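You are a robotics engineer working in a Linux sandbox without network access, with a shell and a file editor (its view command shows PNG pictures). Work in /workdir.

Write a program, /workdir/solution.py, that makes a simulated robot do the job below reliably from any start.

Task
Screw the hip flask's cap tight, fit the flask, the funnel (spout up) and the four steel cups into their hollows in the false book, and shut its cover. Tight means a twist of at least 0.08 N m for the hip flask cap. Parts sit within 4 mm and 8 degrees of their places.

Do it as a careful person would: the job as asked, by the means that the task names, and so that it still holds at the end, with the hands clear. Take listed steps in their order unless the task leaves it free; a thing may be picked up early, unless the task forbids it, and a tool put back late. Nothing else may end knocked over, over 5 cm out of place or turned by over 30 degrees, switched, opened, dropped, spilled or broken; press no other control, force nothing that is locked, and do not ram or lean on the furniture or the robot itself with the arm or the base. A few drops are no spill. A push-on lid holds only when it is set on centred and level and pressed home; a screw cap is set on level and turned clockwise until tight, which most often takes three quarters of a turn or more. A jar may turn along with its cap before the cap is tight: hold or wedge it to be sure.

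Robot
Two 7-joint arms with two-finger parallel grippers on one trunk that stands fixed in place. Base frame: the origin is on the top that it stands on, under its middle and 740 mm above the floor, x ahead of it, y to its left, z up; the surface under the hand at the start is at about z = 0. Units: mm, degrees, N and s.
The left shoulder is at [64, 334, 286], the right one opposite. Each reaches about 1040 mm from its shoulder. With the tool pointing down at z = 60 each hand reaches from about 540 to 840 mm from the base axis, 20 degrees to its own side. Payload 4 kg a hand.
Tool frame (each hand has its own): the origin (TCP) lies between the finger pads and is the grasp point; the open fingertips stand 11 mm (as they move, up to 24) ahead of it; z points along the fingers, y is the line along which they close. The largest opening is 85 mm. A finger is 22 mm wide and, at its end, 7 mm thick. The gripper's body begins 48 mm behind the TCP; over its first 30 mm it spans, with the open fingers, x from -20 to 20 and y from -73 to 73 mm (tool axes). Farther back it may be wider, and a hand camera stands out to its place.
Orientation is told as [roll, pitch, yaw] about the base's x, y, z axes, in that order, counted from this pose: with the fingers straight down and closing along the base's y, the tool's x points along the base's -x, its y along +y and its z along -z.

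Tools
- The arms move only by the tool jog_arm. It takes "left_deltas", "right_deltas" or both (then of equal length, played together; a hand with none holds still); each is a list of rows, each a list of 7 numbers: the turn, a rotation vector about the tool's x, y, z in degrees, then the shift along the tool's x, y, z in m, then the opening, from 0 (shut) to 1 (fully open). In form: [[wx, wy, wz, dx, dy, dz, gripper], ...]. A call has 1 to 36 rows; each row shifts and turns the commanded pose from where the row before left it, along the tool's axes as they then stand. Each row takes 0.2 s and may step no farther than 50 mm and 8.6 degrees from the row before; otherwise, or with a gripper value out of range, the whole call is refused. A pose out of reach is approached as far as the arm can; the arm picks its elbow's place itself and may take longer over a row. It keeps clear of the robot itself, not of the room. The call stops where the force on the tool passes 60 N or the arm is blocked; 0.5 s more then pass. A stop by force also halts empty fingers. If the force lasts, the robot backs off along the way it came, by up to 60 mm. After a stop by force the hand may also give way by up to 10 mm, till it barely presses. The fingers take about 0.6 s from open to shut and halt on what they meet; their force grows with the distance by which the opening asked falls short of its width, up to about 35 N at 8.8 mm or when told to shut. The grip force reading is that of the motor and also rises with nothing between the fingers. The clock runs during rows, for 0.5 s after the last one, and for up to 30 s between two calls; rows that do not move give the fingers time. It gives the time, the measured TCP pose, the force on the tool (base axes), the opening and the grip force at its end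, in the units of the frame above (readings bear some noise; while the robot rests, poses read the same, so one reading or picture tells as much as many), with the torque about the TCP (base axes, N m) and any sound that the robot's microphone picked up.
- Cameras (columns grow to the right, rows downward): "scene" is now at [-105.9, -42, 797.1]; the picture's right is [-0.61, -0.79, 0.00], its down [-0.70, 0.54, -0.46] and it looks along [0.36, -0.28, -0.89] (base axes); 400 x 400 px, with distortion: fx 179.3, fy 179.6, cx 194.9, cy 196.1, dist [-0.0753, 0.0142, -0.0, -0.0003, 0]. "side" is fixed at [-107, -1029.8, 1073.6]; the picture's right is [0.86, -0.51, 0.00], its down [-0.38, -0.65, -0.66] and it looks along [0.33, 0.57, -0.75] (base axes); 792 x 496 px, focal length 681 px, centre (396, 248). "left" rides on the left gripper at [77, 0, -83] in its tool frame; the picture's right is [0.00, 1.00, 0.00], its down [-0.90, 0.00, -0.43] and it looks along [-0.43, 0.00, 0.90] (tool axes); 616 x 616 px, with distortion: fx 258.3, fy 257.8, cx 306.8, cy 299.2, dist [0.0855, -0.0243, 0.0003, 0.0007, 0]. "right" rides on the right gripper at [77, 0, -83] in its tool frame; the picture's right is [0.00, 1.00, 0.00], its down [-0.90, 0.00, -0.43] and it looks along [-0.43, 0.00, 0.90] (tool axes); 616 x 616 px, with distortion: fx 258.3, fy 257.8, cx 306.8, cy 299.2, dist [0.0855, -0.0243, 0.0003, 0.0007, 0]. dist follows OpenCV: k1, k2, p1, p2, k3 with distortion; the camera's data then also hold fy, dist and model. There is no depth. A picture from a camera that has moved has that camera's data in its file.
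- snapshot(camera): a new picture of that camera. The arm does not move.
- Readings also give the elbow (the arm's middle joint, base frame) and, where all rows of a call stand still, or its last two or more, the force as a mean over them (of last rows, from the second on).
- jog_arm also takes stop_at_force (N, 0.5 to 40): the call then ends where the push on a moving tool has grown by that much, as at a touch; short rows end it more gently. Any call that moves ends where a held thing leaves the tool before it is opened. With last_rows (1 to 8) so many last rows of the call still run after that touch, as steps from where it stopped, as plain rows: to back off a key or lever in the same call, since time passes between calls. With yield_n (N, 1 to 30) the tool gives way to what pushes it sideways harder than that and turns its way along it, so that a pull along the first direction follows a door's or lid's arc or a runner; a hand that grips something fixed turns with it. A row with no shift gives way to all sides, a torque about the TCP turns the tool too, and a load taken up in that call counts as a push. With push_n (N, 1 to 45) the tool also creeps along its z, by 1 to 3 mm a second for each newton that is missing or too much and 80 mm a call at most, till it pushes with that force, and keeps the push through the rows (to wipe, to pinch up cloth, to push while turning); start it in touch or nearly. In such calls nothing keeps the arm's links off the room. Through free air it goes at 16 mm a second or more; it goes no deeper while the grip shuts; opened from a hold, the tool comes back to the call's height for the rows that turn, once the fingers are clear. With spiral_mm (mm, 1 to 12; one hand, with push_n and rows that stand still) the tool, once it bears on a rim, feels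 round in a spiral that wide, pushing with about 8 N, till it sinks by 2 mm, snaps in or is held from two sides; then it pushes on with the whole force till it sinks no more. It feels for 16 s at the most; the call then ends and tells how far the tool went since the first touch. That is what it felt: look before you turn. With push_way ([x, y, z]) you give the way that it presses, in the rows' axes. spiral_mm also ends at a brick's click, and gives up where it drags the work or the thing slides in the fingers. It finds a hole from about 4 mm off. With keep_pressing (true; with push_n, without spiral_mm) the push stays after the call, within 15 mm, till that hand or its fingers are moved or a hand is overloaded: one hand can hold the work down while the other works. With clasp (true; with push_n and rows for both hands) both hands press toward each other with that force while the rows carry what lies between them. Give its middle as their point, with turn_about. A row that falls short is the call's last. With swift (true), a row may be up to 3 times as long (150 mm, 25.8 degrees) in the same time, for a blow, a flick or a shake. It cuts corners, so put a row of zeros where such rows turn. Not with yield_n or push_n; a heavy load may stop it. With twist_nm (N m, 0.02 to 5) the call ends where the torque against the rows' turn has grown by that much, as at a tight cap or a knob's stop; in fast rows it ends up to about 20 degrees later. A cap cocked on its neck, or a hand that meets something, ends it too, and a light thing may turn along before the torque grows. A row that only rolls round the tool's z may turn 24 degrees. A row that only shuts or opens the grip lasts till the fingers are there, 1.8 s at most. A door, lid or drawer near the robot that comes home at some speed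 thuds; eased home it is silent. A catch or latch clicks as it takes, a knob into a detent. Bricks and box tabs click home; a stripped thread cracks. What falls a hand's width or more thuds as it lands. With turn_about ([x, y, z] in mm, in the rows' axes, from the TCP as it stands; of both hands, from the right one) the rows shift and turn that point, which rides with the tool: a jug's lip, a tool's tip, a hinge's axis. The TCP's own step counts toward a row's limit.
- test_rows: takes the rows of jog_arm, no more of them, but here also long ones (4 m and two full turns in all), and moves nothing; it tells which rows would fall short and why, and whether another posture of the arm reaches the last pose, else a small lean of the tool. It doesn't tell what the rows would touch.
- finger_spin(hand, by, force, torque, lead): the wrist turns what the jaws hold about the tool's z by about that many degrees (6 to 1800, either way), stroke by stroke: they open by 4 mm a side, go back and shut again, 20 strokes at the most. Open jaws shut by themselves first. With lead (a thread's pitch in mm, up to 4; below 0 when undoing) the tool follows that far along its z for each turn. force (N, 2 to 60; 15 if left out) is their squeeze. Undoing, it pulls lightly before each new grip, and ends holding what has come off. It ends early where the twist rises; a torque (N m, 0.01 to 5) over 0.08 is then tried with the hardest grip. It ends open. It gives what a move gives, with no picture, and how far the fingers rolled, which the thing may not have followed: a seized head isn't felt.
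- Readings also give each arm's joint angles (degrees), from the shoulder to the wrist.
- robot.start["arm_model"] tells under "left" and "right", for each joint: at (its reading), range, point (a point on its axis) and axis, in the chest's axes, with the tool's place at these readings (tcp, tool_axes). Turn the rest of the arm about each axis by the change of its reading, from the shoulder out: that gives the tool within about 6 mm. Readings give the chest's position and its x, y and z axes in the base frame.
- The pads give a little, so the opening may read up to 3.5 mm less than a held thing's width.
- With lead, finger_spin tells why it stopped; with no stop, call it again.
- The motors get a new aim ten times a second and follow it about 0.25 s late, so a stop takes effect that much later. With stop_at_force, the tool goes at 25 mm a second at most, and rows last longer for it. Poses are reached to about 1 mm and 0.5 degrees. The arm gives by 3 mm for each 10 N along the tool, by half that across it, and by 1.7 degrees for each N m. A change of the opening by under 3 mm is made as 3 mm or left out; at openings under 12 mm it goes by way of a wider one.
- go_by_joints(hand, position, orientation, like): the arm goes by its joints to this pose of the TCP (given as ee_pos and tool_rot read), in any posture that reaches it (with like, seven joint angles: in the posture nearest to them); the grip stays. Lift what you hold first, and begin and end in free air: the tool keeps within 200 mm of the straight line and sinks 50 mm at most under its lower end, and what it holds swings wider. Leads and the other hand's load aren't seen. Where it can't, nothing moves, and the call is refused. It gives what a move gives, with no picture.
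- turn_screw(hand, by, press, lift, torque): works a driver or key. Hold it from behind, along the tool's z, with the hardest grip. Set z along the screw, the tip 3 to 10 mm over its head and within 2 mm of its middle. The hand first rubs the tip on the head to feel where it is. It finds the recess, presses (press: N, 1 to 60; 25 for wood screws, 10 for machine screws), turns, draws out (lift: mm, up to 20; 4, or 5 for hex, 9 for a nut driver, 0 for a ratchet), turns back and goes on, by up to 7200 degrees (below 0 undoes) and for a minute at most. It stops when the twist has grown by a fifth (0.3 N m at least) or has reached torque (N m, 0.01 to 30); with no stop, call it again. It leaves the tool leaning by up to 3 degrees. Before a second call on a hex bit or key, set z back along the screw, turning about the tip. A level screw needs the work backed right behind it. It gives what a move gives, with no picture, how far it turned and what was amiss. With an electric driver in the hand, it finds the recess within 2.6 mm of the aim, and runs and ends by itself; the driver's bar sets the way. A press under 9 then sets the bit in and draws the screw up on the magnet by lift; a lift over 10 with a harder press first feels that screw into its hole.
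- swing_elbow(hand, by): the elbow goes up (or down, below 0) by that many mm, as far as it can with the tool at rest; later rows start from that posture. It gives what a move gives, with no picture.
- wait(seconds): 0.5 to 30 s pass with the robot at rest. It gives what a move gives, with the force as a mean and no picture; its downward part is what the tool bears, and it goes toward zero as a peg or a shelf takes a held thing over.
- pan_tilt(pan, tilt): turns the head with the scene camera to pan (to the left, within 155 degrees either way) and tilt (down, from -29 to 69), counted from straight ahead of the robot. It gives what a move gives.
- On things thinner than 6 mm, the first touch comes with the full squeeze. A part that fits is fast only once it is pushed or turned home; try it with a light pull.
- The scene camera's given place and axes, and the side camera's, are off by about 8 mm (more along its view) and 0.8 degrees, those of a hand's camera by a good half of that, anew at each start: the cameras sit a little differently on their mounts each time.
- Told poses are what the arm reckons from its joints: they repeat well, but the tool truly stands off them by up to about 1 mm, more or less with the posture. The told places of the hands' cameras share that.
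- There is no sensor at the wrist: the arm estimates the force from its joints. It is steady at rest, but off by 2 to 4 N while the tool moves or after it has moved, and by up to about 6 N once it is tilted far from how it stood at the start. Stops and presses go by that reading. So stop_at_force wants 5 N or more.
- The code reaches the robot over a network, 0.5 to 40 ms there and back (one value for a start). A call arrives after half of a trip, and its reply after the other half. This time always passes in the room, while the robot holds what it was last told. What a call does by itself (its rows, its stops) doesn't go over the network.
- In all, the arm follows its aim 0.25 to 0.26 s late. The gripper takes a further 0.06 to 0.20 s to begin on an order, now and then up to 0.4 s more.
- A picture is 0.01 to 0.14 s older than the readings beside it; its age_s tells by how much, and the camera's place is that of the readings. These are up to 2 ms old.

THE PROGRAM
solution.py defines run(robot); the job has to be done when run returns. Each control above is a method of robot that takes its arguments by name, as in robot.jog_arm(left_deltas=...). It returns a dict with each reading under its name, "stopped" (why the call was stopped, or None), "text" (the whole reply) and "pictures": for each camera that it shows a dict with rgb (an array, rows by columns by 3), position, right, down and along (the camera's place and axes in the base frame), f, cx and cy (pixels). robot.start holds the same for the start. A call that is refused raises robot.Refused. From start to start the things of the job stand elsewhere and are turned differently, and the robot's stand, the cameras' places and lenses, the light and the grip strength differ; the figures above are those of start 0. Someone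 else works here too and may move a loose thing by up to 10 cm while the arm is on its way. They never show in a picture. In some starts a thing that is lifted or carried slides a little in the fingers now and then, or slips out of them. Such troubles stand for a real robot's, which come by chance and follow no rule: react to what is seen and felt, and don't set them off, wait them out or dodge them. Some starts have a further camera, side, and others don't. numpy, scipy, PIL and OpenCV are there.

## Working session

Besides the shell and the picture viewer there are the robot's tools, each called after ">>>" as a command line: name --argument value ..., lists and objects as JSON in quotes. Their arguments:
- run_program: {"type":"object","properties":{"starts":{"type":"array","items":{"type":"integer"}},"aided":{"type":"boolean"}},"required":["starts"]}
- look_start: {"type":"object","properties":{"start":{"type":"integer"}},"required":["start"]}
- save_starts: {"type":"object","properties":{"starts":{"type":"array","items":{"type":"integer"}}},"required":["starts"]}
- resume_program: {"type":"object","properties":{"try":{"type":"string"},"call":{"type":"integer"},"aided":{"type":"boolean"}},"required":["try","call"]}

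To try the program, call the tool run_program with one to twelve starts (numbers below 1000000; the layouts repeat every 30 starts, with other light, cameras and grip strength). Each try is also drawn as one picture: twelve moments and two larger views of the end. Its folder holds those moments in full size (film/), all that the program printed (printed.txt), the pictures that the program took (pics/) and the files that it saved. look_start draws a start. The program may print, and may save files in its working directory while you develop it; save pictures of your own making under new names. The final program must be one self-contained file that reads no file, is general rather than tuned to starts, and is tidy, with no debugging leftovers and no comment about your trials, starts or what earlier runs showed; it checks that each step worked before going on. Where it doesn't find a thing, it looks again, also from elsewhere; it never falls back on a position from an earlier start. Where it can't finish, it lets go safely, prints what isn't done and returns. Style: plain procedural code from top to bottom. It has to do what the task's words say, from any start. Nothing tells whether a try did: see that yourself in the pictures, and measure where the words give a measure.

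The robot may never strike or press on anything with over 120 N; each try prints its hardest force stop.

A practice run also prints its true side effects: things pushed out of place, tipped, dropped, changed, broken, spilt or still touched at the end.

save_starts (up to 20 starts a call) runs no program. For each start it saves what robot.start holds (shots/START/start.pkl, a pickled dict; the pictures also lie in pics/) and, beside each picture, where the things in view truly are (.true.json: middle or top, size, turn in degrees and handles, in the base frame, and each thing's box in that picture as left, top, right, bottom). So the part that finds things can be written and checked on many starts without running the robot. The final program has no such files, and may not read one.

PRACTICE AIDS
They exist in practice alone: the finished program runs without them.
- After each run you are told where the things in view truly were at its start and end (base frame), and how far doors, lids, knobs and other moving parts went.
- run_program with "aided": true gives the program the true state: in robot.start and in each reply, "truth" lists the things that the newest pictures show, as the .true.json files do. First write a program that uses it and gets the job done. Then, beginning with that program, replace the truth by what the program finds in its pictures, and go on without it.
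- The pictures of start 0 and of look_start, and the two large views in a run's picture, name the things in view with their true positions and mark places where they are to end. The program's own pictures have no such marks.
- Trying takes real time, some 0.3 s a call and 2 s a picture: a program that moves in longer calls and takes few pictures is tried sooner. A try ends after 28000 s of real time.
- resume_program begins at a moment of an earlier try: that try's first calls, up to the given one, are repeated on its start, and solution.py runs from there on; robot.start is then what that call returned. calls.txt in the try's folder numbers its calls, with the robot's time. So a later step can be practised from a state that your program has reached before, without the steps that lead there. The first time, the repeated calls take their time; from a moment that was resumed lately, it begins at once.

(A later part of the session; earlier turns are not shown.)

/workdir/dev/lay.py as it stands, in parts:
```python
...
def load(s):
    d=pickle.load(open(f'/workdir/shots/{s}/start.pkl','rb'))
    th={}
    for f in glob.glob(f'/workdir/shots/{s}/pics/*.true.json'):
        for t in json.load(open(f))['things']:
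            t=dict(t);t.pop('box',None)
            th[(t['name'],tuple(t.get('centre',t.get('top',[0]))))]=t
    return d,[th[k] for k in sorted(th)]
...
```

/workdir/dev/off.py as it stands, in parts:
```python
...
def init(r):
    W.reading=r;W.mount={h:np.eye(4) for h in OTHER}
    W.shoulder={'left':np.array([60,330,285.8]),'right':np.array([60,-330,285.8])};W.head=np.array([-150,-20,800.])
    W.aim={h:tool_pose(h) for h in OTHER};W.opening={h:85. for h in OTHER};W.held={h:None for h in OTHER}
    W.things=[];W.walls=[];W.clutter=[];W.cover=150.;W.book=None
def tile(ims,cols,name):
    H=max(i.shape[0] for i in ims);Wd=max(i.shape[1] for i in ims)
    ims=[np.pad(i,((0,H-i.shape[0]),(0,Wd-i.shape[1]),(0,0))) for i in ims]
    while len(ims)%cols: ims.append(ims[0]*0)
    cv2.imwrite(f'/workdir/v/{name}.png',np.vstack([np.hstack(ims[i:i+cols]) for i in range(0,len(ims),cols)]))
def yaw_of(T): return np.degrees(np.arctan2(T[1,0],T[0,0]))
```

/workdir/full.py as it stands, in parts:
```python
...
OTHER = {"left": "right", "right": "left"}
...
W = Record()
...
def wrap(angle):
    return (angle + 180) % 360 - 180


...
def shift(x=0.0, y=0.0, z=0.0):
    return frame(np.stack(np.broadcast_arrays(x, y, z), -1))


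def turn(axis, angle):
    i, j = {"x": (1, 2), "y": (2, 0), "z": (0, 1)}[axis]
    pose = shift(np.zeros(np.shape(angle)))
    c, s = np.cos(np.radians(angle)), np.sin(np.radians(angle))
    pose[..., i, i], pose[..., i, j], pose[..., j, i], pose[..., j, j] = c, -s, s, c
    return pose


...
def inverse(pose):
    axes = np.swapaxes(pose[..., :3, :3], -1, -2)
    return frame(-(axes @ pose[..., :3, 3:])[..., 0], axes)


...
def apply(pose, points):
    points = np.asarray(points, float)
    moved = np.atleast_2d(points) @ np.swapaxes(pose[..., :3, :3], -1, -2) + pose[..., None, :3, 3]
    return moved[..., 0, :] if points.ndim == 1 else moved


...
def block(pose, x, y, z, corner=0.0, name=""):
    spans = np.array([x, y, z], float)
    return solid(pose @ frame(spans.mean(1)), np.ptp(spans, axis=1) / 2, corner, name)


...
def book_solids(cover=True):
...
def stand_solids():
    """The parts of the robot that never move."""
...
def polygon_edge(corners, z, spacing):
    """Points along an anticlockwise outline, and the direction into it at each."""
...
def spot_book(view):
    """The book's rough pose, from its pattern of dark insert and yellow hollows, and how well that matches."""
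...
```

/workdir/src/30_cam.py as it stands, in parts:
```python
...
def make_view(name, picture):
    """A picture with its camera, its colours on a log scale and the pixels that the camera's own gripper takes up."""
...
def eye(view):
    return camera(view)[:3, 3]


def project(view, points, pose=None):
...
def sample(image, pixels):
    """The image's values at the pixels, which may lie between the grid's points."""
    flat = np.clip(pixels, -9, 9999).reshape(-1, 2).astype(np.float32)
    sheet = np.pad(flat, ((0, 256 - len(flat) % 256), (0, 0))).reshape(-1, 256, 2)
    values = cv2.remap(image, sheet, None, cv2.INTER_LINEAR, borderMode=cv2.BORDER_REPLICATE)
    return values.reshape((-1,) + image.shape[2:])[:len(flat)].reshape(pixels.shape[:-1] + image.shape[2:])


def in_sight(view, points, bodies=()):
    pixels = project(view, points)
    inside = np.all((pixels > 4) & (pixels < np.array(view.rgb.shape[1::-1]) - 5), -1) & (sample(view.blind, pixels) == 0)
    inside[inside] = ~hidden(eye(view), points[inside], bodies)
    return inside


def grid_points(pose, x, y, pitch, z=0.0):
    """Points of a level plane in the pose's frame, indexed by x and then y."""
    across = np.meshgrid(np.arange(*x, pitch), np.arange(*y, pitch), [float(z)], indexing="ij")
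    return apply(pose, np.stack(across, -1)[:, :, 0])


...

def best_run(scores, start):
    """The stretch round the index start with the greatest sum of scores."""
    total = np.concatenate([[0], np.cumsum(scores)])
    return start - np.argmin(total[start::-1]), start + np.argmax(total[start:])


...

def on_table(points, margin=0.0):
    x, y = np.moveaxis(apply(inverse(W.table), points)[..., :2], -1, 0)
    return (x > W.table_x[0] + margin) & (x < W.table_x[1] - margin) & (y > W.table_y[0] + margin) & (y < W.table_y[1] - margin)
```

```bash
cd /workdir && cat dev/ex2.py dev/off.py dev/t1.py dev/build.sh dev/mont.py; cat solution.py
```

```text
import sys,pickle,time; sys.path.insert(0,'/workdir')
import full
from full import *
np.set_printoptions(precision=1,suppress=True,linewidth=170)
def init(robot):
    r=robot.start;W.robot=robot;W.reading=r
    W.shoulder={'left':np.array([60,330,285.8]),'right':np.array([60,-330,285.8])};W.head=np.array([-150,-20,800.])
    W.aim={h:tool_pose(h) for h in OTHER};W.opening={h:85. for h in OTHER};W.held={h:None for h in OTHER}
    W.things=[];W.walls=[];W.clutter=[];W.cover=150.
    b=truth('false book')[0];W.book=shift(*b['centre'][:2])@turn('z',b['yaw']);W.pics=[]
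def truth(n,d=None): return [t for t in (d or W.reading)['truth'] if t['name']==n]
def snap(h,tag=''):
    s=W.robot.snapshot(camera=h);d=dict(s['pictures'][h]);d.update(tag=tag,truth=s.get('truth'),cam=h,reading={k:v for k,v in W.reading.items() if k not in('pictures','truth')});W.pics.append(d);return d
def save(): pickle.dump(W.pics,open('pics.pkl','wb'))
def extra(r): return {k:v for k,v in r.items() if v and not k.startswith(('left_','right_','chest','head','text','truth','pictures','time','stopped in')) and 'allow a turn' not in k}
def show(h,tag='',*a):
    r=W.reading;print(tag,r['time'],r[h+'_ee_pos'],'F',r[h+'_wrist_force'],'Tz',r[h+'_wrist_torque'][2],'w',r[h+'_width'],extra(r) or '',*a)
def goto(h,T):
    q=solve(h,T);assert in_range(q),q
    travel(h,q);print('travel',W.reading['time'],'plan',q,'is',JOINT_SIGNS[h]*W.reading[h+'_joint angles'],'err',step_between(T,tool_pose(h)))
class Spy:
    def __init__(s,r): s.r=r;s.start=r.start;s.Refused=r.Refused
    def __getattr__(s,n):
        def f(**k):
            o=getattr(s.r,n)(**k)
            if n=='test_rows' and 'fall short' in o['text']: print('   TEST',len(list(k.values())[0]),o['text'][-170:])
            return o
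        return f
def probe(h,T,tag,n=34):
    st=step_between(W.aim[h],T);P=W.aim[h]@nudge(np.linspace(0,1,n+1)[:,None]*st);S=step_between(P[:-1],P[1:])
    t=W.robot.r.test_rows(**{h+'_deltas':[[*s[3:].tolist(),*(s[:3]/1000).tolist(),W.opening[h]/85] for s in S]})['text']
    import re;m=re.search(r'\(row (\d+)',t)
    if not m: print(tag,t);return
    i=int(m.group(1));q=solve(h,P[i-1:i+1]);B=obstacles(h)
    print(tag,P[i,:3,3],{nm:clearance(h,q,W.opening[h],[b for b in B if b.name==nm]) for nm in('arm','trunk','foot')},t[m.end():][:90])
import sys,pickle,time,glob; sys.path.insert(0,'/workdir')
import full
from full import *
from lay import load
np.set_printoptions(precision=1,suppress=True,linewidth=170)
def init(r):
    W.reading=r;W.mount={h:np.eye(4) for h in OTHER}
    W.shoulder={'left':np.array([60,330,285.8]),'right':np.array([60,-330,285.8])};W.head=np.array([-150,-20,800.])
    W.aim={h:tool_pose(h) for h in OTHER};W.opening={h:85. for h in OTHER};W.held={h:None for h in OTHER}
    W.things=[];W.walls=[];W.clutter=[];W.cover=150.;W.book=None
def tile(ims,cols,name):
    H=max(i.shape[0] for i in ims);Wd=max(i.shape[1] for i in ims)
    ims=[np.pad(i,((0,H-i.shape[0]),(0,Wd-i.shape[1]),(0,0))) for i in ims]
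    while len(ims)%cols: ims.append(ims[0]*0)
    cv2.imwrite(f'/workdir/v/{name}.png',np.vstack([np.hstack(ims[i:i+cols]) for i in range(0,len(ims),cols)]))
def yaw_of(T): return np.degrees(np.arctan2(T[1,0],T[0,0]))
from off import *
ims=[]
for s in range(40):
    d,th=load(s);init(d);v=make_view('scene',d['pictures']['scene'])
    t=time.time();find_table([v]);t1=time.time();sc,b=spot_book(v);t2=time.time()
    tb=[t for t in th if t['name']=='false book'][0]
    print(s,round(yaw_of(W.table)),W.table_x,W.table_y,round(float(sc),2),b[:2,3]-tb['centre'][:2],round(wrap(yaw_of(b)-tb['yaw'])),end=' | ' if s%2==0 else '\n')
    im=v.rgb[...,::-1].copy();x,y=W.table_x,W.table_y
    P=polygon_edge([(x[0],y[0]),(x[1],y[0]),(x[1],y[1]),(x[0],y[1])],0,40)[0]
    for p in project(v,apply(W.table,P)): cv2.circle(im,np.clip(p,-99,999).astype(int).tolist(),2,(0,255,0),-1)
    ims.append(cv2.resize(im,(200,200),interpolation=cv2.INTER_AREA))
print(t1-t,t2-t1);tile(ims,8,'a')
cd /workdir; cat src/*.py > full.py; python3 -c "import ast;ast.parse(open('/workdir/full.py').read())"
import sys,cv2,numpy as np,os
# usage: mont.py out cols size files...
out,cols,size=sys.argv[1],int(sys.argv[2]),int(sys.argv[3])
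ims=[]
for f in sys.argv[4:]:
    crop=None
    if ':' in f: f,c=f.split(':'); crop=list(map(int,c.split(',')))
    im=cv2.imread(f)
    if crop: im=im[crop[1]:crop[3],crop[0]:crop[2]]
    s=size/max(im.shape[:2]); im=cv2.resize(im,None,fx=s,fy=s,interpolation=cv2.INTER_AREA if s<1 else cv2.INTER_CUBIC)
    cv2.putText(im,os.path.basename(f)[:-4],(3,14),0,.5,(0,255,0),1); ims.append(im)
H=max(i.shape[0] for i in ims);W=max(i.shape[1] for i in ims)
ims=[np.pad(i,((0,H-i.shape[0]),(0,W-i.shape[1]),(0,0))) for i in ims]
while len(ims)%cols: ims.append(ims[0]*0)
cv2.imwrite('/workdir/v/'+out+'.png',np.vstack([np.hstack(ims[i:i+cols]) for i in range(0,len(ims),cols)]))
import sys; sys.path.insert(0,'/workdir/dev')
from ex2 import *
def run(robot):
    try: main(robot)
    except Trouble as e: print('TROUBLE',e)
def main(robot):
    init(Spy(robot)); h='right'
    def cov():
        d=snap('side');return [t['now'] for t in truth('book cover',d)],[(t['centre'],t['yaw']) for t in truth('false book',d)]
    goto('left',shift(170,190,330)@hand_down(100))
    def fork(a,t,w,flip,deep=14):
        # under finger's pad touches the cover's edge
        edge=apply(cover_frame(a),(180,0,0))
        ax=cover_frame(t); s=1 if a>=t else -1
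        T=pointing(edge-ax[:3,2]*s*(w/2-2),-ax[:3,0],flip*ax[:3,2])
        return T@shift(z=deep-fingertip(w))
    flip=min((1,-1),key=lambda f:abs(solve(h,fork(90,90,50,f))[5]))
    T=fork(150,120,50,flip)@shift(y=5*flip)
    set_opening(h,50); goto(h,T@shift(z=-60)); move(h,[T]); show(h,'in',cov())
    a0=150
    for a1 in [110,100,96,93,91]:
        P=[fork(a,90+(a-90)/2,50,flip) for a in np.linspace(a0,a1,int((a0-a1)/4)+2)]
        move(h,P,8,rest=1); show(h,a1,cov())
        move(h,[P[-1]@shift(y=12*flip)],4,rest=12); show(h,'back',cov()); a0=a1+4
    move(h,[fork(90,90,50,flip)],4); move(h,[fork(90,90,50,flip)@shift(y=-10*flip)],4,rest=8);show(h,'over',cov())
    P=[fork(a,max(90+(a-90)/2,55),50,flip) for a in np.arange(72,9,-4)]
    move(h,P,10,rest=1);show(h,'low',cov(),W.reading['right_joint angles'])
    move(h,[fork(a,55,50,flip,d) for a,d in[(8,10),(5,6),(3.5,5)]],4,rest=1);show(h,'low',cov());snap(h)
    out=frame(W.book[:3,0]*2)
    for i in range(4): move(h,[out@W.aim[h]],1,rest=1);show(h,'out',cov())
    move(h,[W.aim[h]@shift(z=-80)]);set_opening(h,0)
    T=min((W.book@shift(75,0,90)@hand_down(a) for a in(90,-90)),key=lambda T:effort(solve(h,T),joints_now(h)))
    W.cover=0;goto(h,T);print(jog(h,[T@shift(z=25)],2,stop_at_force=12));show(h,'press',cov())
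    move(h,[T@shift(z=-80)]);snap(h)
    save()
```

```bash
cd /workdir && python3 dev/mont.py a 2 700 start0/pics/000_scene.png start0/pics/000_side.png start0/pics/000_right.png start0/pics/000_left.png; cat dev/lay.py; ls shots/0 shots/0/pics; cat shots/0/pics/000_scene.true.json | head -c 3000
```

```text
import pickle,json,glob,sys
import numpy as np
def load(s):
    d=pickle.load(open(f'/workdir/shots/{s}/start.pkl','rb'))
    th={}
    for f in glob.glob(f'/workdir/shots/{s}/pics/*.true.json'):
        for t in json.load(open(f))['things']:
            t=dict(t);t.pop('box',None)
            th[(t['name'],tuple(t.get('centre',t.get('top',[0]))))]=t
    return d,[th[k] for k in sorted(th)]
if __name__=='__main__':
  for s in map(int,sys.argv[1:]):
    d,th=load(s)
    print('==',s,list(d['pictures']),d['left_ee_pos'],d['right_ee_pos'],d['head pan, tilt'],d['chest position'])
    for t in th:
        if t['name']=='steel cup': print('   cup',t['centre'],t['size'],t['tilt'],end='')
        elif t['name']=='book cover': print('  ',{k:v for k,v in t.items() if k not in('moves',)})
        else: print('  ',t['name'],t['centre'],t['size'],t['yaw'],t['tilt'],t['foot_top_z'])
    print()
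shots/0:
pics
start.pkl

shots/0/pics:
000_left.json
000_left.png
000_left.true.json
000_right.json
000_right.png
000_right.true.json
000_scene.json
000_scene.png
000_scene.true.json
000_side.json
000_side.png
000_side.true.json
{"time_s": 0.0, "things": [{"name": "false book", "centre": [253.0, -363.0, 24.0], "size": [180.0, 244.0, 47.0], "yaw": 132.0, "tilt": 0, "foot_top_z": [0.0, 47.0], "box": [173, 165, 226, 204]}, {"name": "hip flask", "centre": [402.0, -581.0, 53.0], "size": [58.0, 20.0, 106.0], "yaw": 138.0, "tilt": 0, "foot_top_z": [0.0, 106.0]}, {"name": "small steel funnel", "centre": [264.0, -544.0, 19.0], "size": [38.0, 38.0, 38.0], "yaw": 124.0, "tilt": 0, "foot_top_z": [0.0, 38.0]}, {"name": "steel cup", "centre": [380.0, -655.0, 18.0], "size": [37.0, 37.0, 37.0], "yaw": -179.0, "tilt": 0, "foot_top_z": [0.0, 37.0]}, {"name": "steel cup", "centre": [510.0, -587.0, 18.0], "size": [37.0, 37.0, 37.0], "yaw": 32.0, "tilt": 0, "foot_top_z": [0.0, 37.0]}, {"name": "steel cup", "centre": [32.0, -166.0, 18.0], "size": [37.0, 37.0, 37.0], "yaw": -54.0, "tilt": 0, "foot_top_z": [0.0, 37.0], "box": [192, 238, 200, 247]}, {"name": "steel cup", "centre": [218.0, -184.0, 18.0], "size": [37.0, 37.0, 37.0], "yaw": -63.0, "tilt": 0, "foot_top_z": [0.0, 37.0], "box": [171, 204, 179, 214]}, {"name": "hip flask cap", "centre": [452.0, -644.0, 8.0], "size": [19.0, 19.0, 15.0], "yaw": 30.0, "tilt": 0, "foot_top_z": [0.0, 15.0]}, {"name": "book cover", "centre": [365.0, -488.0, 94.0], "handles": [[416.0, -545.0, 138.0]], "moves": "turns", "axis": [0.75, 0.67, 0.0], "pivot": [313.0, -430.0, 49.0], "now": 150.0, "shut_open": [0.0, 150.0], "box": [181, 131, 229, 171]}]}
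```

View /workdir/v/a.png

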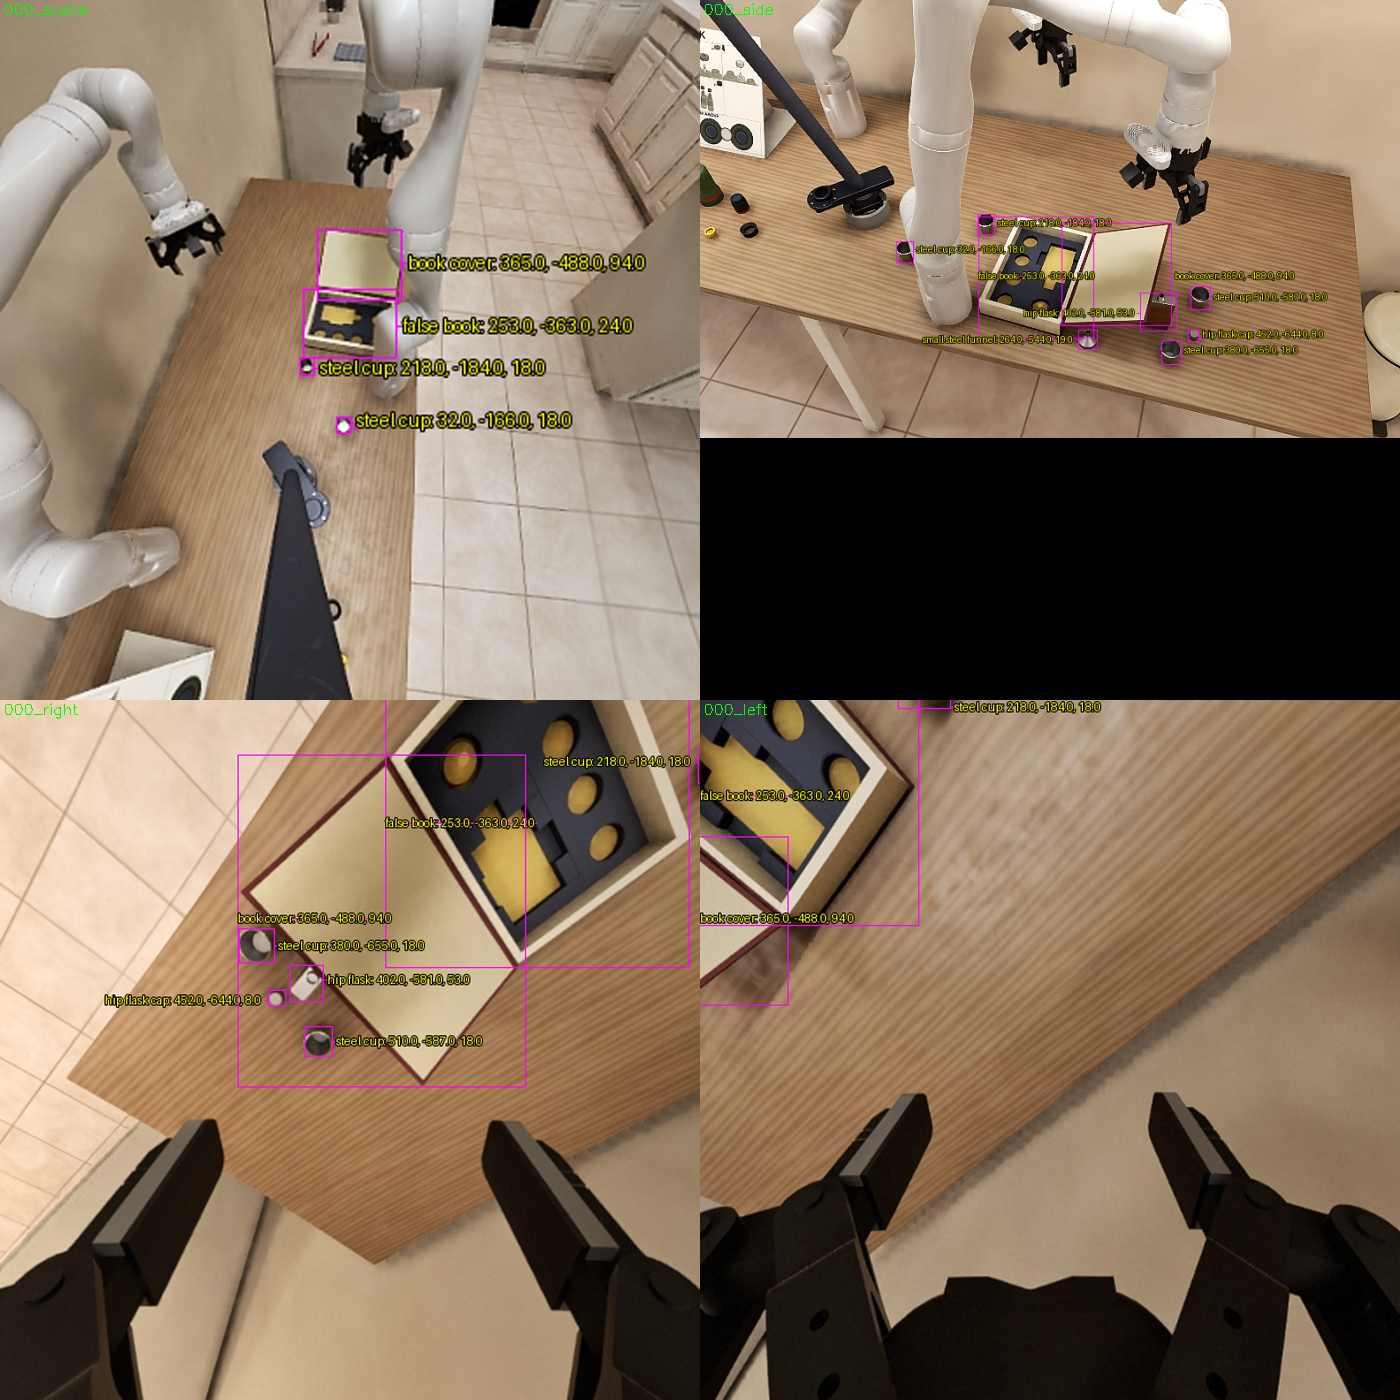

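```bash
cd /workdir/dev && cat > lay3.py <<'E'
from off import *
for s in range(30):
    d,th=load(s)
    o=f"{s} {'S' if 'side' in d['pictures'] else '-'} L{np.int32(d['left_ee_pos'])} R{np.int32(d['right_ee_pos'])} pan{d['head pan, tilt'][0]:.0f} "
    for t in th:
        n={'false book':'B','hip flask':'F','hip flask cap':'c','small steel funnel':'N','steel cup':'u'}.get(t['name'])
        if n: o+=f"{n}({t['centre'][0]:.0f},{t['centre'][1]:.0f}"+(f",{t['yaw']:.0f}°" if n in 'BF' else '')+('t' if t['tilt'] else '')+') '
    print(o)
E
python3 lay3.py; cd ..; python3 - <<'E'
import sys; sys.path.insert(0,'/workdir/dev')
from off import *
P=pickle.load(open('/workdir/runs/004_start27/pics.pkl','rb'))
tile([cv2.resize(np.array(P[i]['rgb'])[...,::-1],(400,400),interpolation=cv2.INTER_AREA) for i in (0,5,11,13,17,19,23,25,29,31,33,36)],4,'a')
E
```

```text
0 S L[451 -89 299] R[ 400 -540  339] pan-38 B(253,-363,132°) F(402,-581,138°) c(452,-644) N(264,-544) u(32,-166) u(218,-184) u(380,-655) u(510,-587) 
1 S L[536 -83 302] R[ 439 -496  310] pan-25 B(263,-226,-43°) F(300,-461,120°) c(196,-526) N(458,-560) u(-20,-225) u(343,-545) u(448,-724) 
2 S L[375  -7 246] R[ 418 -466  308] pan-28 B(252,-166,-48°) F(275,-371,-154°) c(369,-435) N(222,-527) u(-10,-210) u(357,-511) u(374,-331) 
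3 S L[374 -36 253] R[ 460 -498  288] pan-49 B(351,-331,-132°) F(683,-646,156°) c(438,-543) N(532,-551) u(173,-454) u(177,-203) u(253,-513) u(357,-668) 
4 S L[543   0 282] R[ 433 -563  337] pan-30 B(478,-371,-4°) F(641,-434,136°t) c(562,-678) N(566,-788) u(131,-440) u(147,-301) u(538,-557) u(587,-494) 
5 S L[543 -12 284] R[ 449 -487  279] pan-39 B(333,-263,-152°) F(274,-496,73°) c(245,-565) N(324,-612) u(0,-128) u(199,-49) u(447,-592) u(574,-619) 
6 S L[376 -17 346] R[ 355 -549  355] pan-39 B(412,-383,-10°) F(543,-520,23°) c(338,-610) N(576,-741) u(158,-207) u(181,-446) u(474,-651) u(624,-485) 
7 S L[376 -12 255] R[ 411 -624  295] pan-36 B(523,-479,-18°) F(644,-656,69°t) c(551,-755t) N(442,-734) u(118,-255) u(141,-508) u(435,-619) u(726,-597) 
8 S L[543  -9 312] R[ 454 -497  324] pan-70 B(250,-573,-107°) F(44,-589,-128°) c(209,-855) N(309,-793) u(9,-171) u(24,-899) u(26,-412) u(117,-757) 
9 S L[451 -87 261] R[ 396 -612  301] pan-47 B(387,-287,-77°) F(272,-589,12°) c(373,-664) N(363,-573) u(31,-206) u(158,-81) u(285,-454) u(483,-529) 
10 S L[542 -29 328] R[ 334 -504  257] pan-29 B(292,-217,110°) F(398,-596,-56°) c(355,-632) N(159,-384) u(-84,-234) u(222,-38) u(224,-448) u(358,-516) 
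11 S L[542 -24 297] R[ 421 -545  352] pan-24 B(328,-314,64°) F(417,-562,-84°) c(462,-407) N(609,-590) u(125,-189) u(353,-662) u(587,-485) 
12 S L[543  -1 329] R[ 423 -539  343] pan-44 B(327,-376,-85°) F(583,-518,80°) c(586,-657) N(517,-646) u(-16,-237) u(80,-133) u(409,-630) u(604,-717) 
13 S L[539 -71 281] R[ 432 -541  331] pan-32 B(402,-346,-136°) F(525,-493,-19°) c(460,-726) N(320,-638) u(8,-211) u(225,-412) u(260,-515) u(375,-532) 
14 S L[455 614 294] R[ 498 -335  243] pan-3 B(262,65,-42°) F(398,174,18°) c(587,324) N(520,264) u(84,-57) u(376,274) u(450,288) 
15 S L[376  -6 264] R[ 503 -559  249] pan-28 B(303,-87,146°) F(38,-245,164°) c(-15,-199) N(162,-564) u(-19,-95) u(11,-492) u(105,-105) u(119,-466) 
16 S L[540 -52 294] R[ 413 -529  273] pan-38 B(366,-401,32°) F(584,-520,32°) c(500,-643) u(5,-246) u(244,-130) u(500,-564) 
17 S L[542 -35 325] R[ 474 -519  326] pan-45 B(375,-274,-129°) F(334,-447,161°) c(433,-566) N(224,-342) u(144,-146) u(207,-472) u(361,-597) u(411,-677) 
18 S L[541 -48 293] R[ 171 -661  329] pan-28 B(343,-354,-52°) F(533,-412,-84°) c(182,-496) N(331,-594) u(-37,-229) u(101,-143) u(413,-657) u(490,-598) 
19 S L[375 -17 249] R[ 445 -479  281] pan-31 B(381,-234,173°) F(152,-365,83°) c(346,-658) N(226,-414) u(-12,-267) u(163,-98) u(298,-449) u(479,-560) 
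20 S L[376  -7 262] R[ 418 -625  277] pan-41 B(360,-342,-136°) F(427,-517,-119°) c(412,-713) N(219,-532) u(151,-451) u(151,-299) u(423,-645) u(491,-621) 
21 S L[543 -10 291] R[ 480 -520  334] pan-28 B(273,-211,-75°) F(518,-330,42°) c(513,-502) N(379,-483) u(273,-476) u(290,-607) u(486,-615) 
22 S L[373 -42 279] R[ 211 -780  304] pan-29 B(427,-380,-150°) F(225,-531,125°) c(311,-474) N(470,-685) u(-27,-157) u(158,-342) u(315,-582) u(548,-565) 
23 S L[372 -53 340] R[ 408 -622  289] pan-41 B(371,-274,49°) F(526,-571,-37°) c(548,-528) N(318,-606) u(165,-266) u(197,-128) u(482,-465) u(558,-681) 
24 S L[543 -22 335] R[ 440 -535  355] pan-27 B(332,-419,-60°) F(433,-642,-147°) c(585,-598) N(473,-467) u(136,-274) u(255,-201) u(462,-737) u(575,-689) 
25 S L[538 -71 287] R[ 462 -542  303] pan-36 B(296,-274,142°) F(579,-653,-92°) c(547,-550) N(449,-497) u(55,-225) u(122,-149) u(310,-645) u(443,-724) 
26 S L[369 -74 334] R[ 426 -620  273] pan-49 B(386,-358,160°) F(500,-661,66°) c(114,-443) N(288,-543) u(51,-225) u(149,-308) u(400,-728) u(496,-760) 
27 S L[541 -48 299] R[ 169 -662  329] pan-29 B(373,-325,-61°) F(572,-615,-54°) c(303,-573) N(160,-471) u(21,-175) u(115,-196) u(401,-724) u(477,-716) 
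28 S L[376   1 261] R[ 375 -507  321] pan-57 B(336,-378,-178°) F(91,-445,118°) c(481,-580) N(297,-608) u(-25,-282) u(68,-159) u(446,-672) u(541,-511) 
29 S L[371 -54 253] R[ 169 -663  325] pan-40 B(315,-356,136°) F(430,-743,-129°) N(310,-614) u(86,-418) u(195,-264) u(408,-689) u(534,-738) 
```

View /workdir/v/a.png

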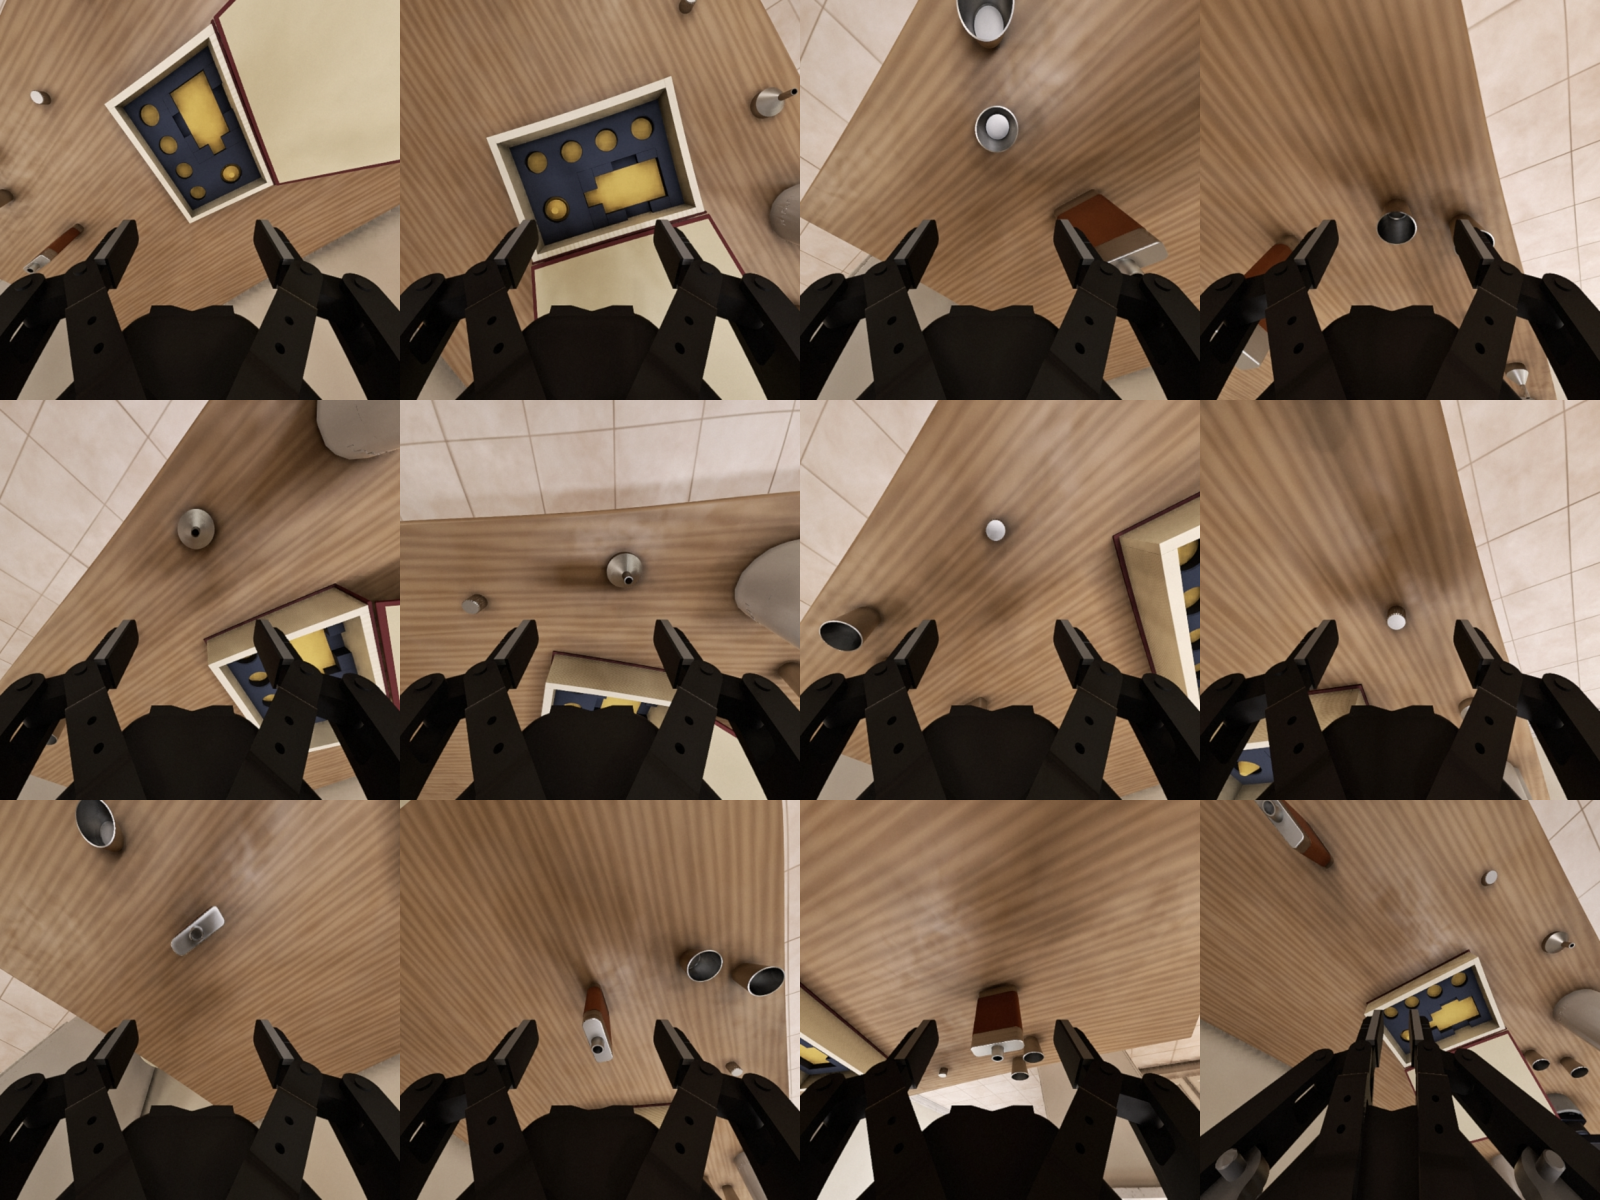

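```bash
cd /workdir && python3 - <<'E'
s=open('src/30_cam.py').read()
a=s.index('def best_run');b=s.index('def on_table')
s=s[:a]+'''def grain_heading(views):
    """The heading of the wood's grain under the cameras. It runs along the table."""
    votes = np.zeros(360)
    for view in views:
        points = grid_points(shift(*eye(view)[:2]), (-350, 350), (-350, 350), 2)
        shade = sample(view.colour, project(view, points))[..., 0]
        slope = ndimage.gaussian_filter(shade, 1, order=(1, 0)) + 1j * ndimage.gaussian_filter(shade, 1, order=(0, 1))
        streak = ndimage.gaussian_filter(-slope ** 2 / (np.abs(slope) ** 2 + 1e-6), 8)[in_sight(view, points)]
        votes += np.histogram(np.angle(streak, deg=True), 360, (-180, 180), weights=np.abs(streak) ** 2)[0]
    return (np.argmax(ndimage.gaussian_filter1d(votes, 4, mode="wrap")) - 179.5) / 2


def table_edge(views, outward, start, breadth):
    """How far along the x of the frame outward the wood's warm colour ends, searching from start on."""
    pitch, best = 6, (0.0, start + 600)
    points = grid_points(outward, (start - 40, start + 1100), breadth, pitch)
    for view in views:
        visible = in_sight(view, points, view.arms + book_solids() + [body for body in stand_solids() if body.name != "head"])
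        warmth = sample(view.colour, project(view, points))[..., 1]
        drop = np.ma.array(warmth[:-3] - warmth[3:], mask=~(visible[:-3] & visible[3:]))
        score = np.ma.median(drop, 1).filled(0) * np.minimum(drop.count(1) * pitch / 300, 1)
        first = np.argmax((score > 0.6 * score.max()) & (score == ndimage.maximum_filter1d(score, 7)))
        best = max(best, (score.max(), start - 40 + (first + 1.5) * pitch))
    return best[1]


def find_table(views):
    """Find the table's top. Its frame has x along its length and y toward the far side, where the wall is."""
    feet = np.array(list(W.shoulder.values()))
    W.table = turn("z", grain_heading([view for view in views if view.name in OTHER]))
    views = [view for view in views if view.name == "scene"]

    def edge(heading, known, breadth):
        outward = W.table @ turn("z", heading)
        return table_edge(views, outward, apply(inverse(outward), known)[:, 0].max() + 47, breadth)

    near, far = edge(-90, feet, (-700, 700)), edge(90, feet, (-700, 700))
    if near > far:
        W.table, near, far = W.table @ turn("z", 180), far, near
    known = np.vstack([feet, apply(W.book, [(x, y, 0) for x in (-90, 90) for y in (-122, 122)])])
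    W.table_x, W.table_y = (-edge(180, known, (-far, near)), edge(0, known, (-near, far))), (-near, far)
    W.walls = [block(W.table, (-3000, 3000), (far + 10, far + 900), (-700, 2000), name="wall")]


'''+s[b:]
open('src/30_cam.py','w').write(s)
E
sh dev/build.sh; cd dev; cat > t1.py <<'E'
from off import *
ims=[]
for s in range(40):
    d,th=load(s);init(d);V=[make_view(n,d['pictures'][n]) for n in('scene','left','right')];v=V[0]
    t=time.time();R=[spot_book(u) for u in V];sc,b=max(R,key=lambda r:r[0]);W.book=b;t1=time.time();find_table(V);t2=time.time()
    tb=[t for t in th if t['name']=='false book'][0]
    print(s,round(yaw_of(W.table)),np.int32(W.table_x),np.int32(W.table_y),[round(float(r[0]),2) for r in R],b[:2,3]-tb['centre'][:2],round(wrap(yaw_of(b)-tb['yaw'])),end=' | ' if s%2==0 else '\n')
    im=v.rgb[...,::-1].copy();x,y=W.table_x,W.table_y
    P=polygon_edge([(x[0],y[0]),(x[1],y[0]),(x[1],y[1]),(x[0],y[1])],0,40)[0]
    for p in project(v,apply(W.table,P)): cv2.circle(im,np.clip(p,-99,999).astype(int).tolist(),2,(0,255,0),-1)
    ims.append(cv2.resize(im,(200,200),interpolation=cv2.INTER_AREA))
print(t1-t,t2-t1);tile(ims,8,'a')
E
python3 t1.py
```

```text
0 -49 [-362 1070] [-266  434] [0.65, 0.59, 0.78] [-8.  8.] 0 | 1 -49 [-320  999] [-266  458] [0.82, 0.35, 0.62] [2. 6.] 1
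2 -49 [-554  868] [-284  404] [0.74, 0.77, 0.6] [-2. -4.] 0 | 3 -49 [-855 1071] [-278  422] [0.81, 0.81, 0.84] [-6. -4.] 0
4 -49 [-855 1050] [-266  452] [0.68, 0.42, 0.77] [-8. -4.] -2 | 5 -48 [-222  968] [-268  418] [0.81, 0.54, 0.78] [-8.  8.] 2
6 -49 [-855 1110] [-284  440] [0.67, 0.68, 0.78] [-2. -2.] -2 | 7 -49 [-356 1126] [-254  458] [0.59, 0.35, 0.76] [-8. -1.] 0
8 -93 [-366 1089] [-142  634] [0.41, 0.34, 0.65] [ 0. -2.] -1 | 9 -49 [-855  996] [-266  446] [0.71, 0.7, 0.7] [ 3. 12.] -1
10 -49 [-284  899] [-266  452] [0.77, 0.51, 0.72] [3. 2.] -2 | 11 -49 [-338 1126] [-278  434] [0.74, 0.35, 0.76] [ 7. -1.] 2
12 -49 [-855 1086] [-254  458] [0.68, 0.37, 0.8] [ 3. -9.] 1 | 13 -49 [-362 1077] [-272  434] [0.66, 0.71, 0.76] [ 3. -4.] -2
14 41 [-191  963] [-305  388] [0.77, 0.34, 0.33] [-7.  5.] 0 | 15 -94 [-355  767] [ -1 589] [0.78, 0.82, 0.31] [ 2. -8.] -2
16 -49 [-855 1061] [-284  434] [0.78, 0.37, 0.81] [-6. -4.] -2 | 17 -49 [-266 1008] [-284  410] [0.74, 0.78, 0.79] [ 5. -1.] 3
18 -49 [-314 1042] [-266  452] [0.73, 0.45, 0.71] [22. -6.] -2 | 19 -49 [-296  891] [-272  434] [0.74, 0.82, 0.8] [-6.  4.] 1
20 -49 [-857 1095] [-251  450] [0.71, 0.59, 0.64] [10. 17.] -2 | 21 -49 [-290 1005] [-266  440] [0.79, 0.47, 0.47] [7. 1.] 3
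22 -49 [-404 1009] [-284  410] [0.76, 0.76, 0.63] [-2.  5.] 0 | 23 -49 [-855 1081] [-272  434] [0.83, 0.83, 0.63] [9. 4.] -1
24 -49 [-224 1085] [-278  410] [0.75, 0.42, 0.84] [-2. -6.] 0 | 25 -49 [-400 1056] [-281  432] [0.78, 0.47, 0.72] [ -6. -16.] 2
26 -49 [-855 1084] [-278  416] [0.76, 0.79, 0.76] [4. 8.] 2 | 27 -49 [-376 1083] [-269  456] [0.78, 0.63, 0.72] [-3. 15.] 1
28 -49 [-262  976] [-257  432] [0.7, 0.36, 0.77] [ 4. -2.] -2 | 29 -49 [-292 1082] [-269  432] [0.73, 0.57, 0.74] [ 0. -9.] 2
30 -49 [-272 1080] [-260  422] [0.71, 0.57, 0.77] [-3. -2.] 0 | 31 -49 [-458 1018] [-266  446] [0.78, 0.36, 0.32] [7. 1.] 1
32 -49 [-404  893] [-278  410] [0.81, 0.8, 0.32] [-12. -14.] 0 | 33 -49 [-302 1084] [-266  434] [0.75, 0.71, 0.64] [-1.  6.] 0
34 -49 [-855 1089] [-290  410] [0.55, 0.44, 0.73] [2. 1.] -2 | 35 -49 [-452 1032] [-272  434] [0.72, 0.78, 0.41] [-3. -2.] 2
36 -48 [-222 1066] [-268  460] [0.64, 0.46, 0.75] [-2. -7.] -2 | 37 -48 [-330 1141] [-274  442] [0.67, 0.38, 0.81] [2. 4.] 0
38 -94 [-379 1091] [-49 643] [0.45, 0.34, 0.61] [ 0. -6.] -1 | 39 -49 [-230  999] [-266  434] [0.78, 0.81, 0.68] [3. 7.] -1
0.35468077659606934 0.2858867645263672
```

View /workdir/v/a.png

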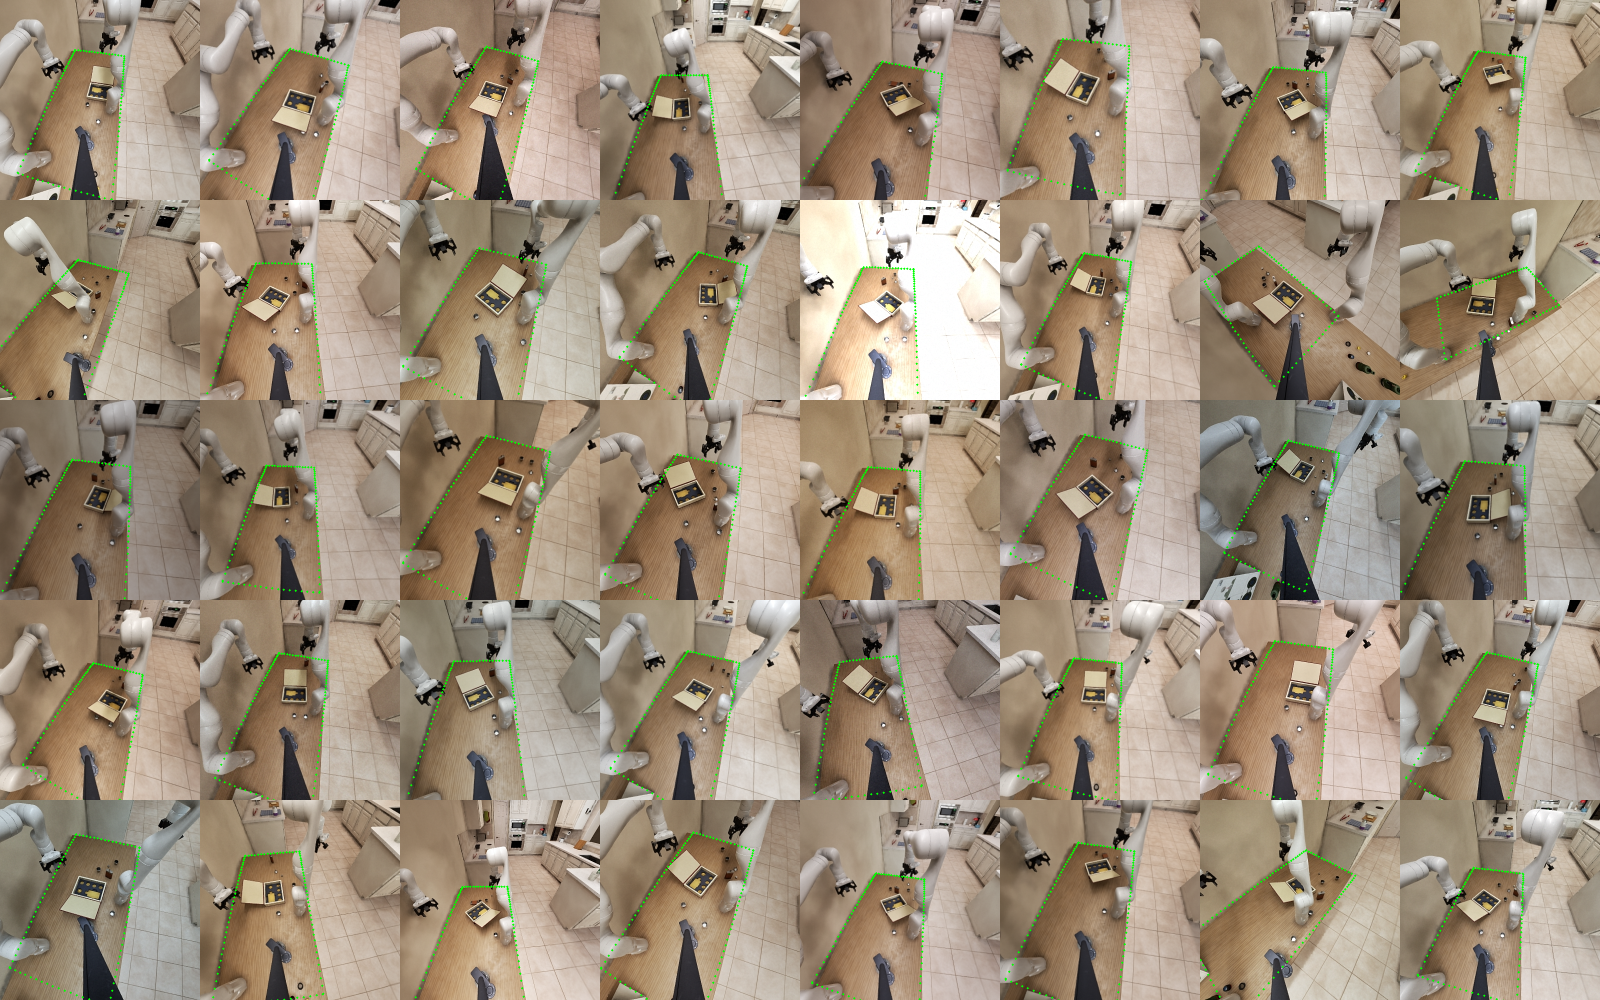

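```bash
cd /workdir && python3 - <<'E'
s=open('src/30_cam.py').read()
a=s.index('def table_edge');b=s.index('def on_table')
s=s[:a]+'''def table_edge(views, heading, known, breadth):
    """How clearly, and how far out along a heading, the wood's warm colour ends beyond the places known to be on it."""
    pitch, start = 6, apply(turn("z", -heading), known)[:, 0].max() + 10
    points = grid_points(turn("z", heading), (start, start + 1100), breadth, pitch)
    scores = []
    for view in views:
        visible = in_sight(view, points, view.arms + book_solids())
        warmth = sample(view.colour, project(view, points))[..., 1]
        drop = np.ma.array(warmth[:-3] - warmth[3:], mask=~(visible[:-3] & visible[3:]))
        scores.append(np.ma.median(drop, 1).filled(0) * np.minimum(drop.count(1) * pitch / 400, 1))
    score = np.max(scores, 0)
    first = np.argmax((score > 0.6 * score.max()) & (score == ndimage.maximum_filter1d(score, 7)))
    return score[first], start + (first + 1.5) * pitch if score.max() > 0.1 else start + 300


def find_table(views):
    """Find the table's top. Its frame has x along its length and y toward the far side, where the wall is."""
    feet = np.array(list(W.shoulder.values()))
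    W.grain = grain_heading([view for view in views if view.name in OTHER])
    views = [view for view in views if view.name == "scene"]
    sides = {heading: [table_edge(views, heading + side, feet, (-800, 800)) for side in (-90, 90)]
             for heading in W.grain + np.arange(-8, 9)}
    heading = max(sides, key=lambda key: sides[key][0][0] + sides[key][1][0])
    (_, near), (_, far) = sides[heading]
    if near > far:
        heading, near, far = heading + 180, far, near
    known = np.vstack([feet, apply(W.book, [(x, y, 0) for x in (-90, 90) for y in (-122, 122)])])
    W.table, W.table_y = turn("z", heading), (-near, far)
    W.table_x = -table_edge(views, heading + 180, known, (-far, near))[1], table_edge(views, heading, known, (-near, far))[1]
    W.walls = [block(W.table, (-3000, 3000), (far + 10, far + 900), (-700, 2000), name="wall")]


'''+s[b:]
s=s.replace("It runs along the table.","It runs roughly along the table.")
open('src/30_cam.py','w').write(s)
E
sh dev/build.sh; cd dev; sed -i 's/,\[round(float(r\[0\]),2) for r in R\],b\[:2,3\]-tb\[.centre.\]\[:2\],round(wrap(yaw_of(b)-tb\[.yaw.\]))//; s/s%2==0/s%4<3/' t1.py; python3 t1.py
```

```text
0 -46 [-504 1072] [-266  424] | 1 -46 [-504 1011] [-272  436] | 2 -45 [-499  875] [-289  397] | 3 -46 [-504 1083] [-278  418]
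4 -46 [-504 1068] [-272  424] | 5 -45 [-502  983] [-280  413] | 6 -45 [-499 1118] [-289  415] | 7 -45 [-499 1139] [-265  445]
8 -89 [-639 1099] [-89 617] | 9 -45 [-499  997] [-277  427] | 10 -46 [-504  903] [-272  424] | 11 -46 [-504 1129] [-284  418]
12 -45 [-499 1103] [-265  433] | 13 -45 [-499 1087] [-283  415] | 14 45 [-499  958] [-313  373] | 15 -90 [-639  775] [-92 620]
16 -45 [-499 1067] [-289  403] | 17 -46 [-504 1024] [-290  406] | 18 -45 [-499 1048] [-277  439] | 19 -45 [-499  905] [-283  415]
20 -44 [-497 1106] [-267  441] | 21 -45 [-499 1023] [-277  427] | 22 -46 [-504 1018] [-284  406] | 23 -45 [-499 1097] [-277  421]
24 -45 [-499 1097] [-283  409] | 25 -45 [-391 1065] [-292  401] | 26 -45 [-499 1097] [-283  403] | 27 -45 [-367 1097] [-274  431]
28 -44 [-497  995] [-273  417] | 29 -45 [-502 1094] [-274  419] | 30 -44 [-494 1096] [-269  418] | 31 -45 [-499 1022] [-277  427]
32 -46 [-504  896] [-290  400] | 33 -46 [-504 1091] [-272  424] | 34 -46 [-504 1096] [-296  394] | 35 -44 [-437 1044] [-281  418]
36 -45 [-502 1080] [-274  431] | 37 -44 [-314 1149] [-279  417] | 38 -90 [-639 1107] [-92 620] | 39 -45 [-499 1007] [-277  427]
0.3067355155944824 1.9656572341918945
```

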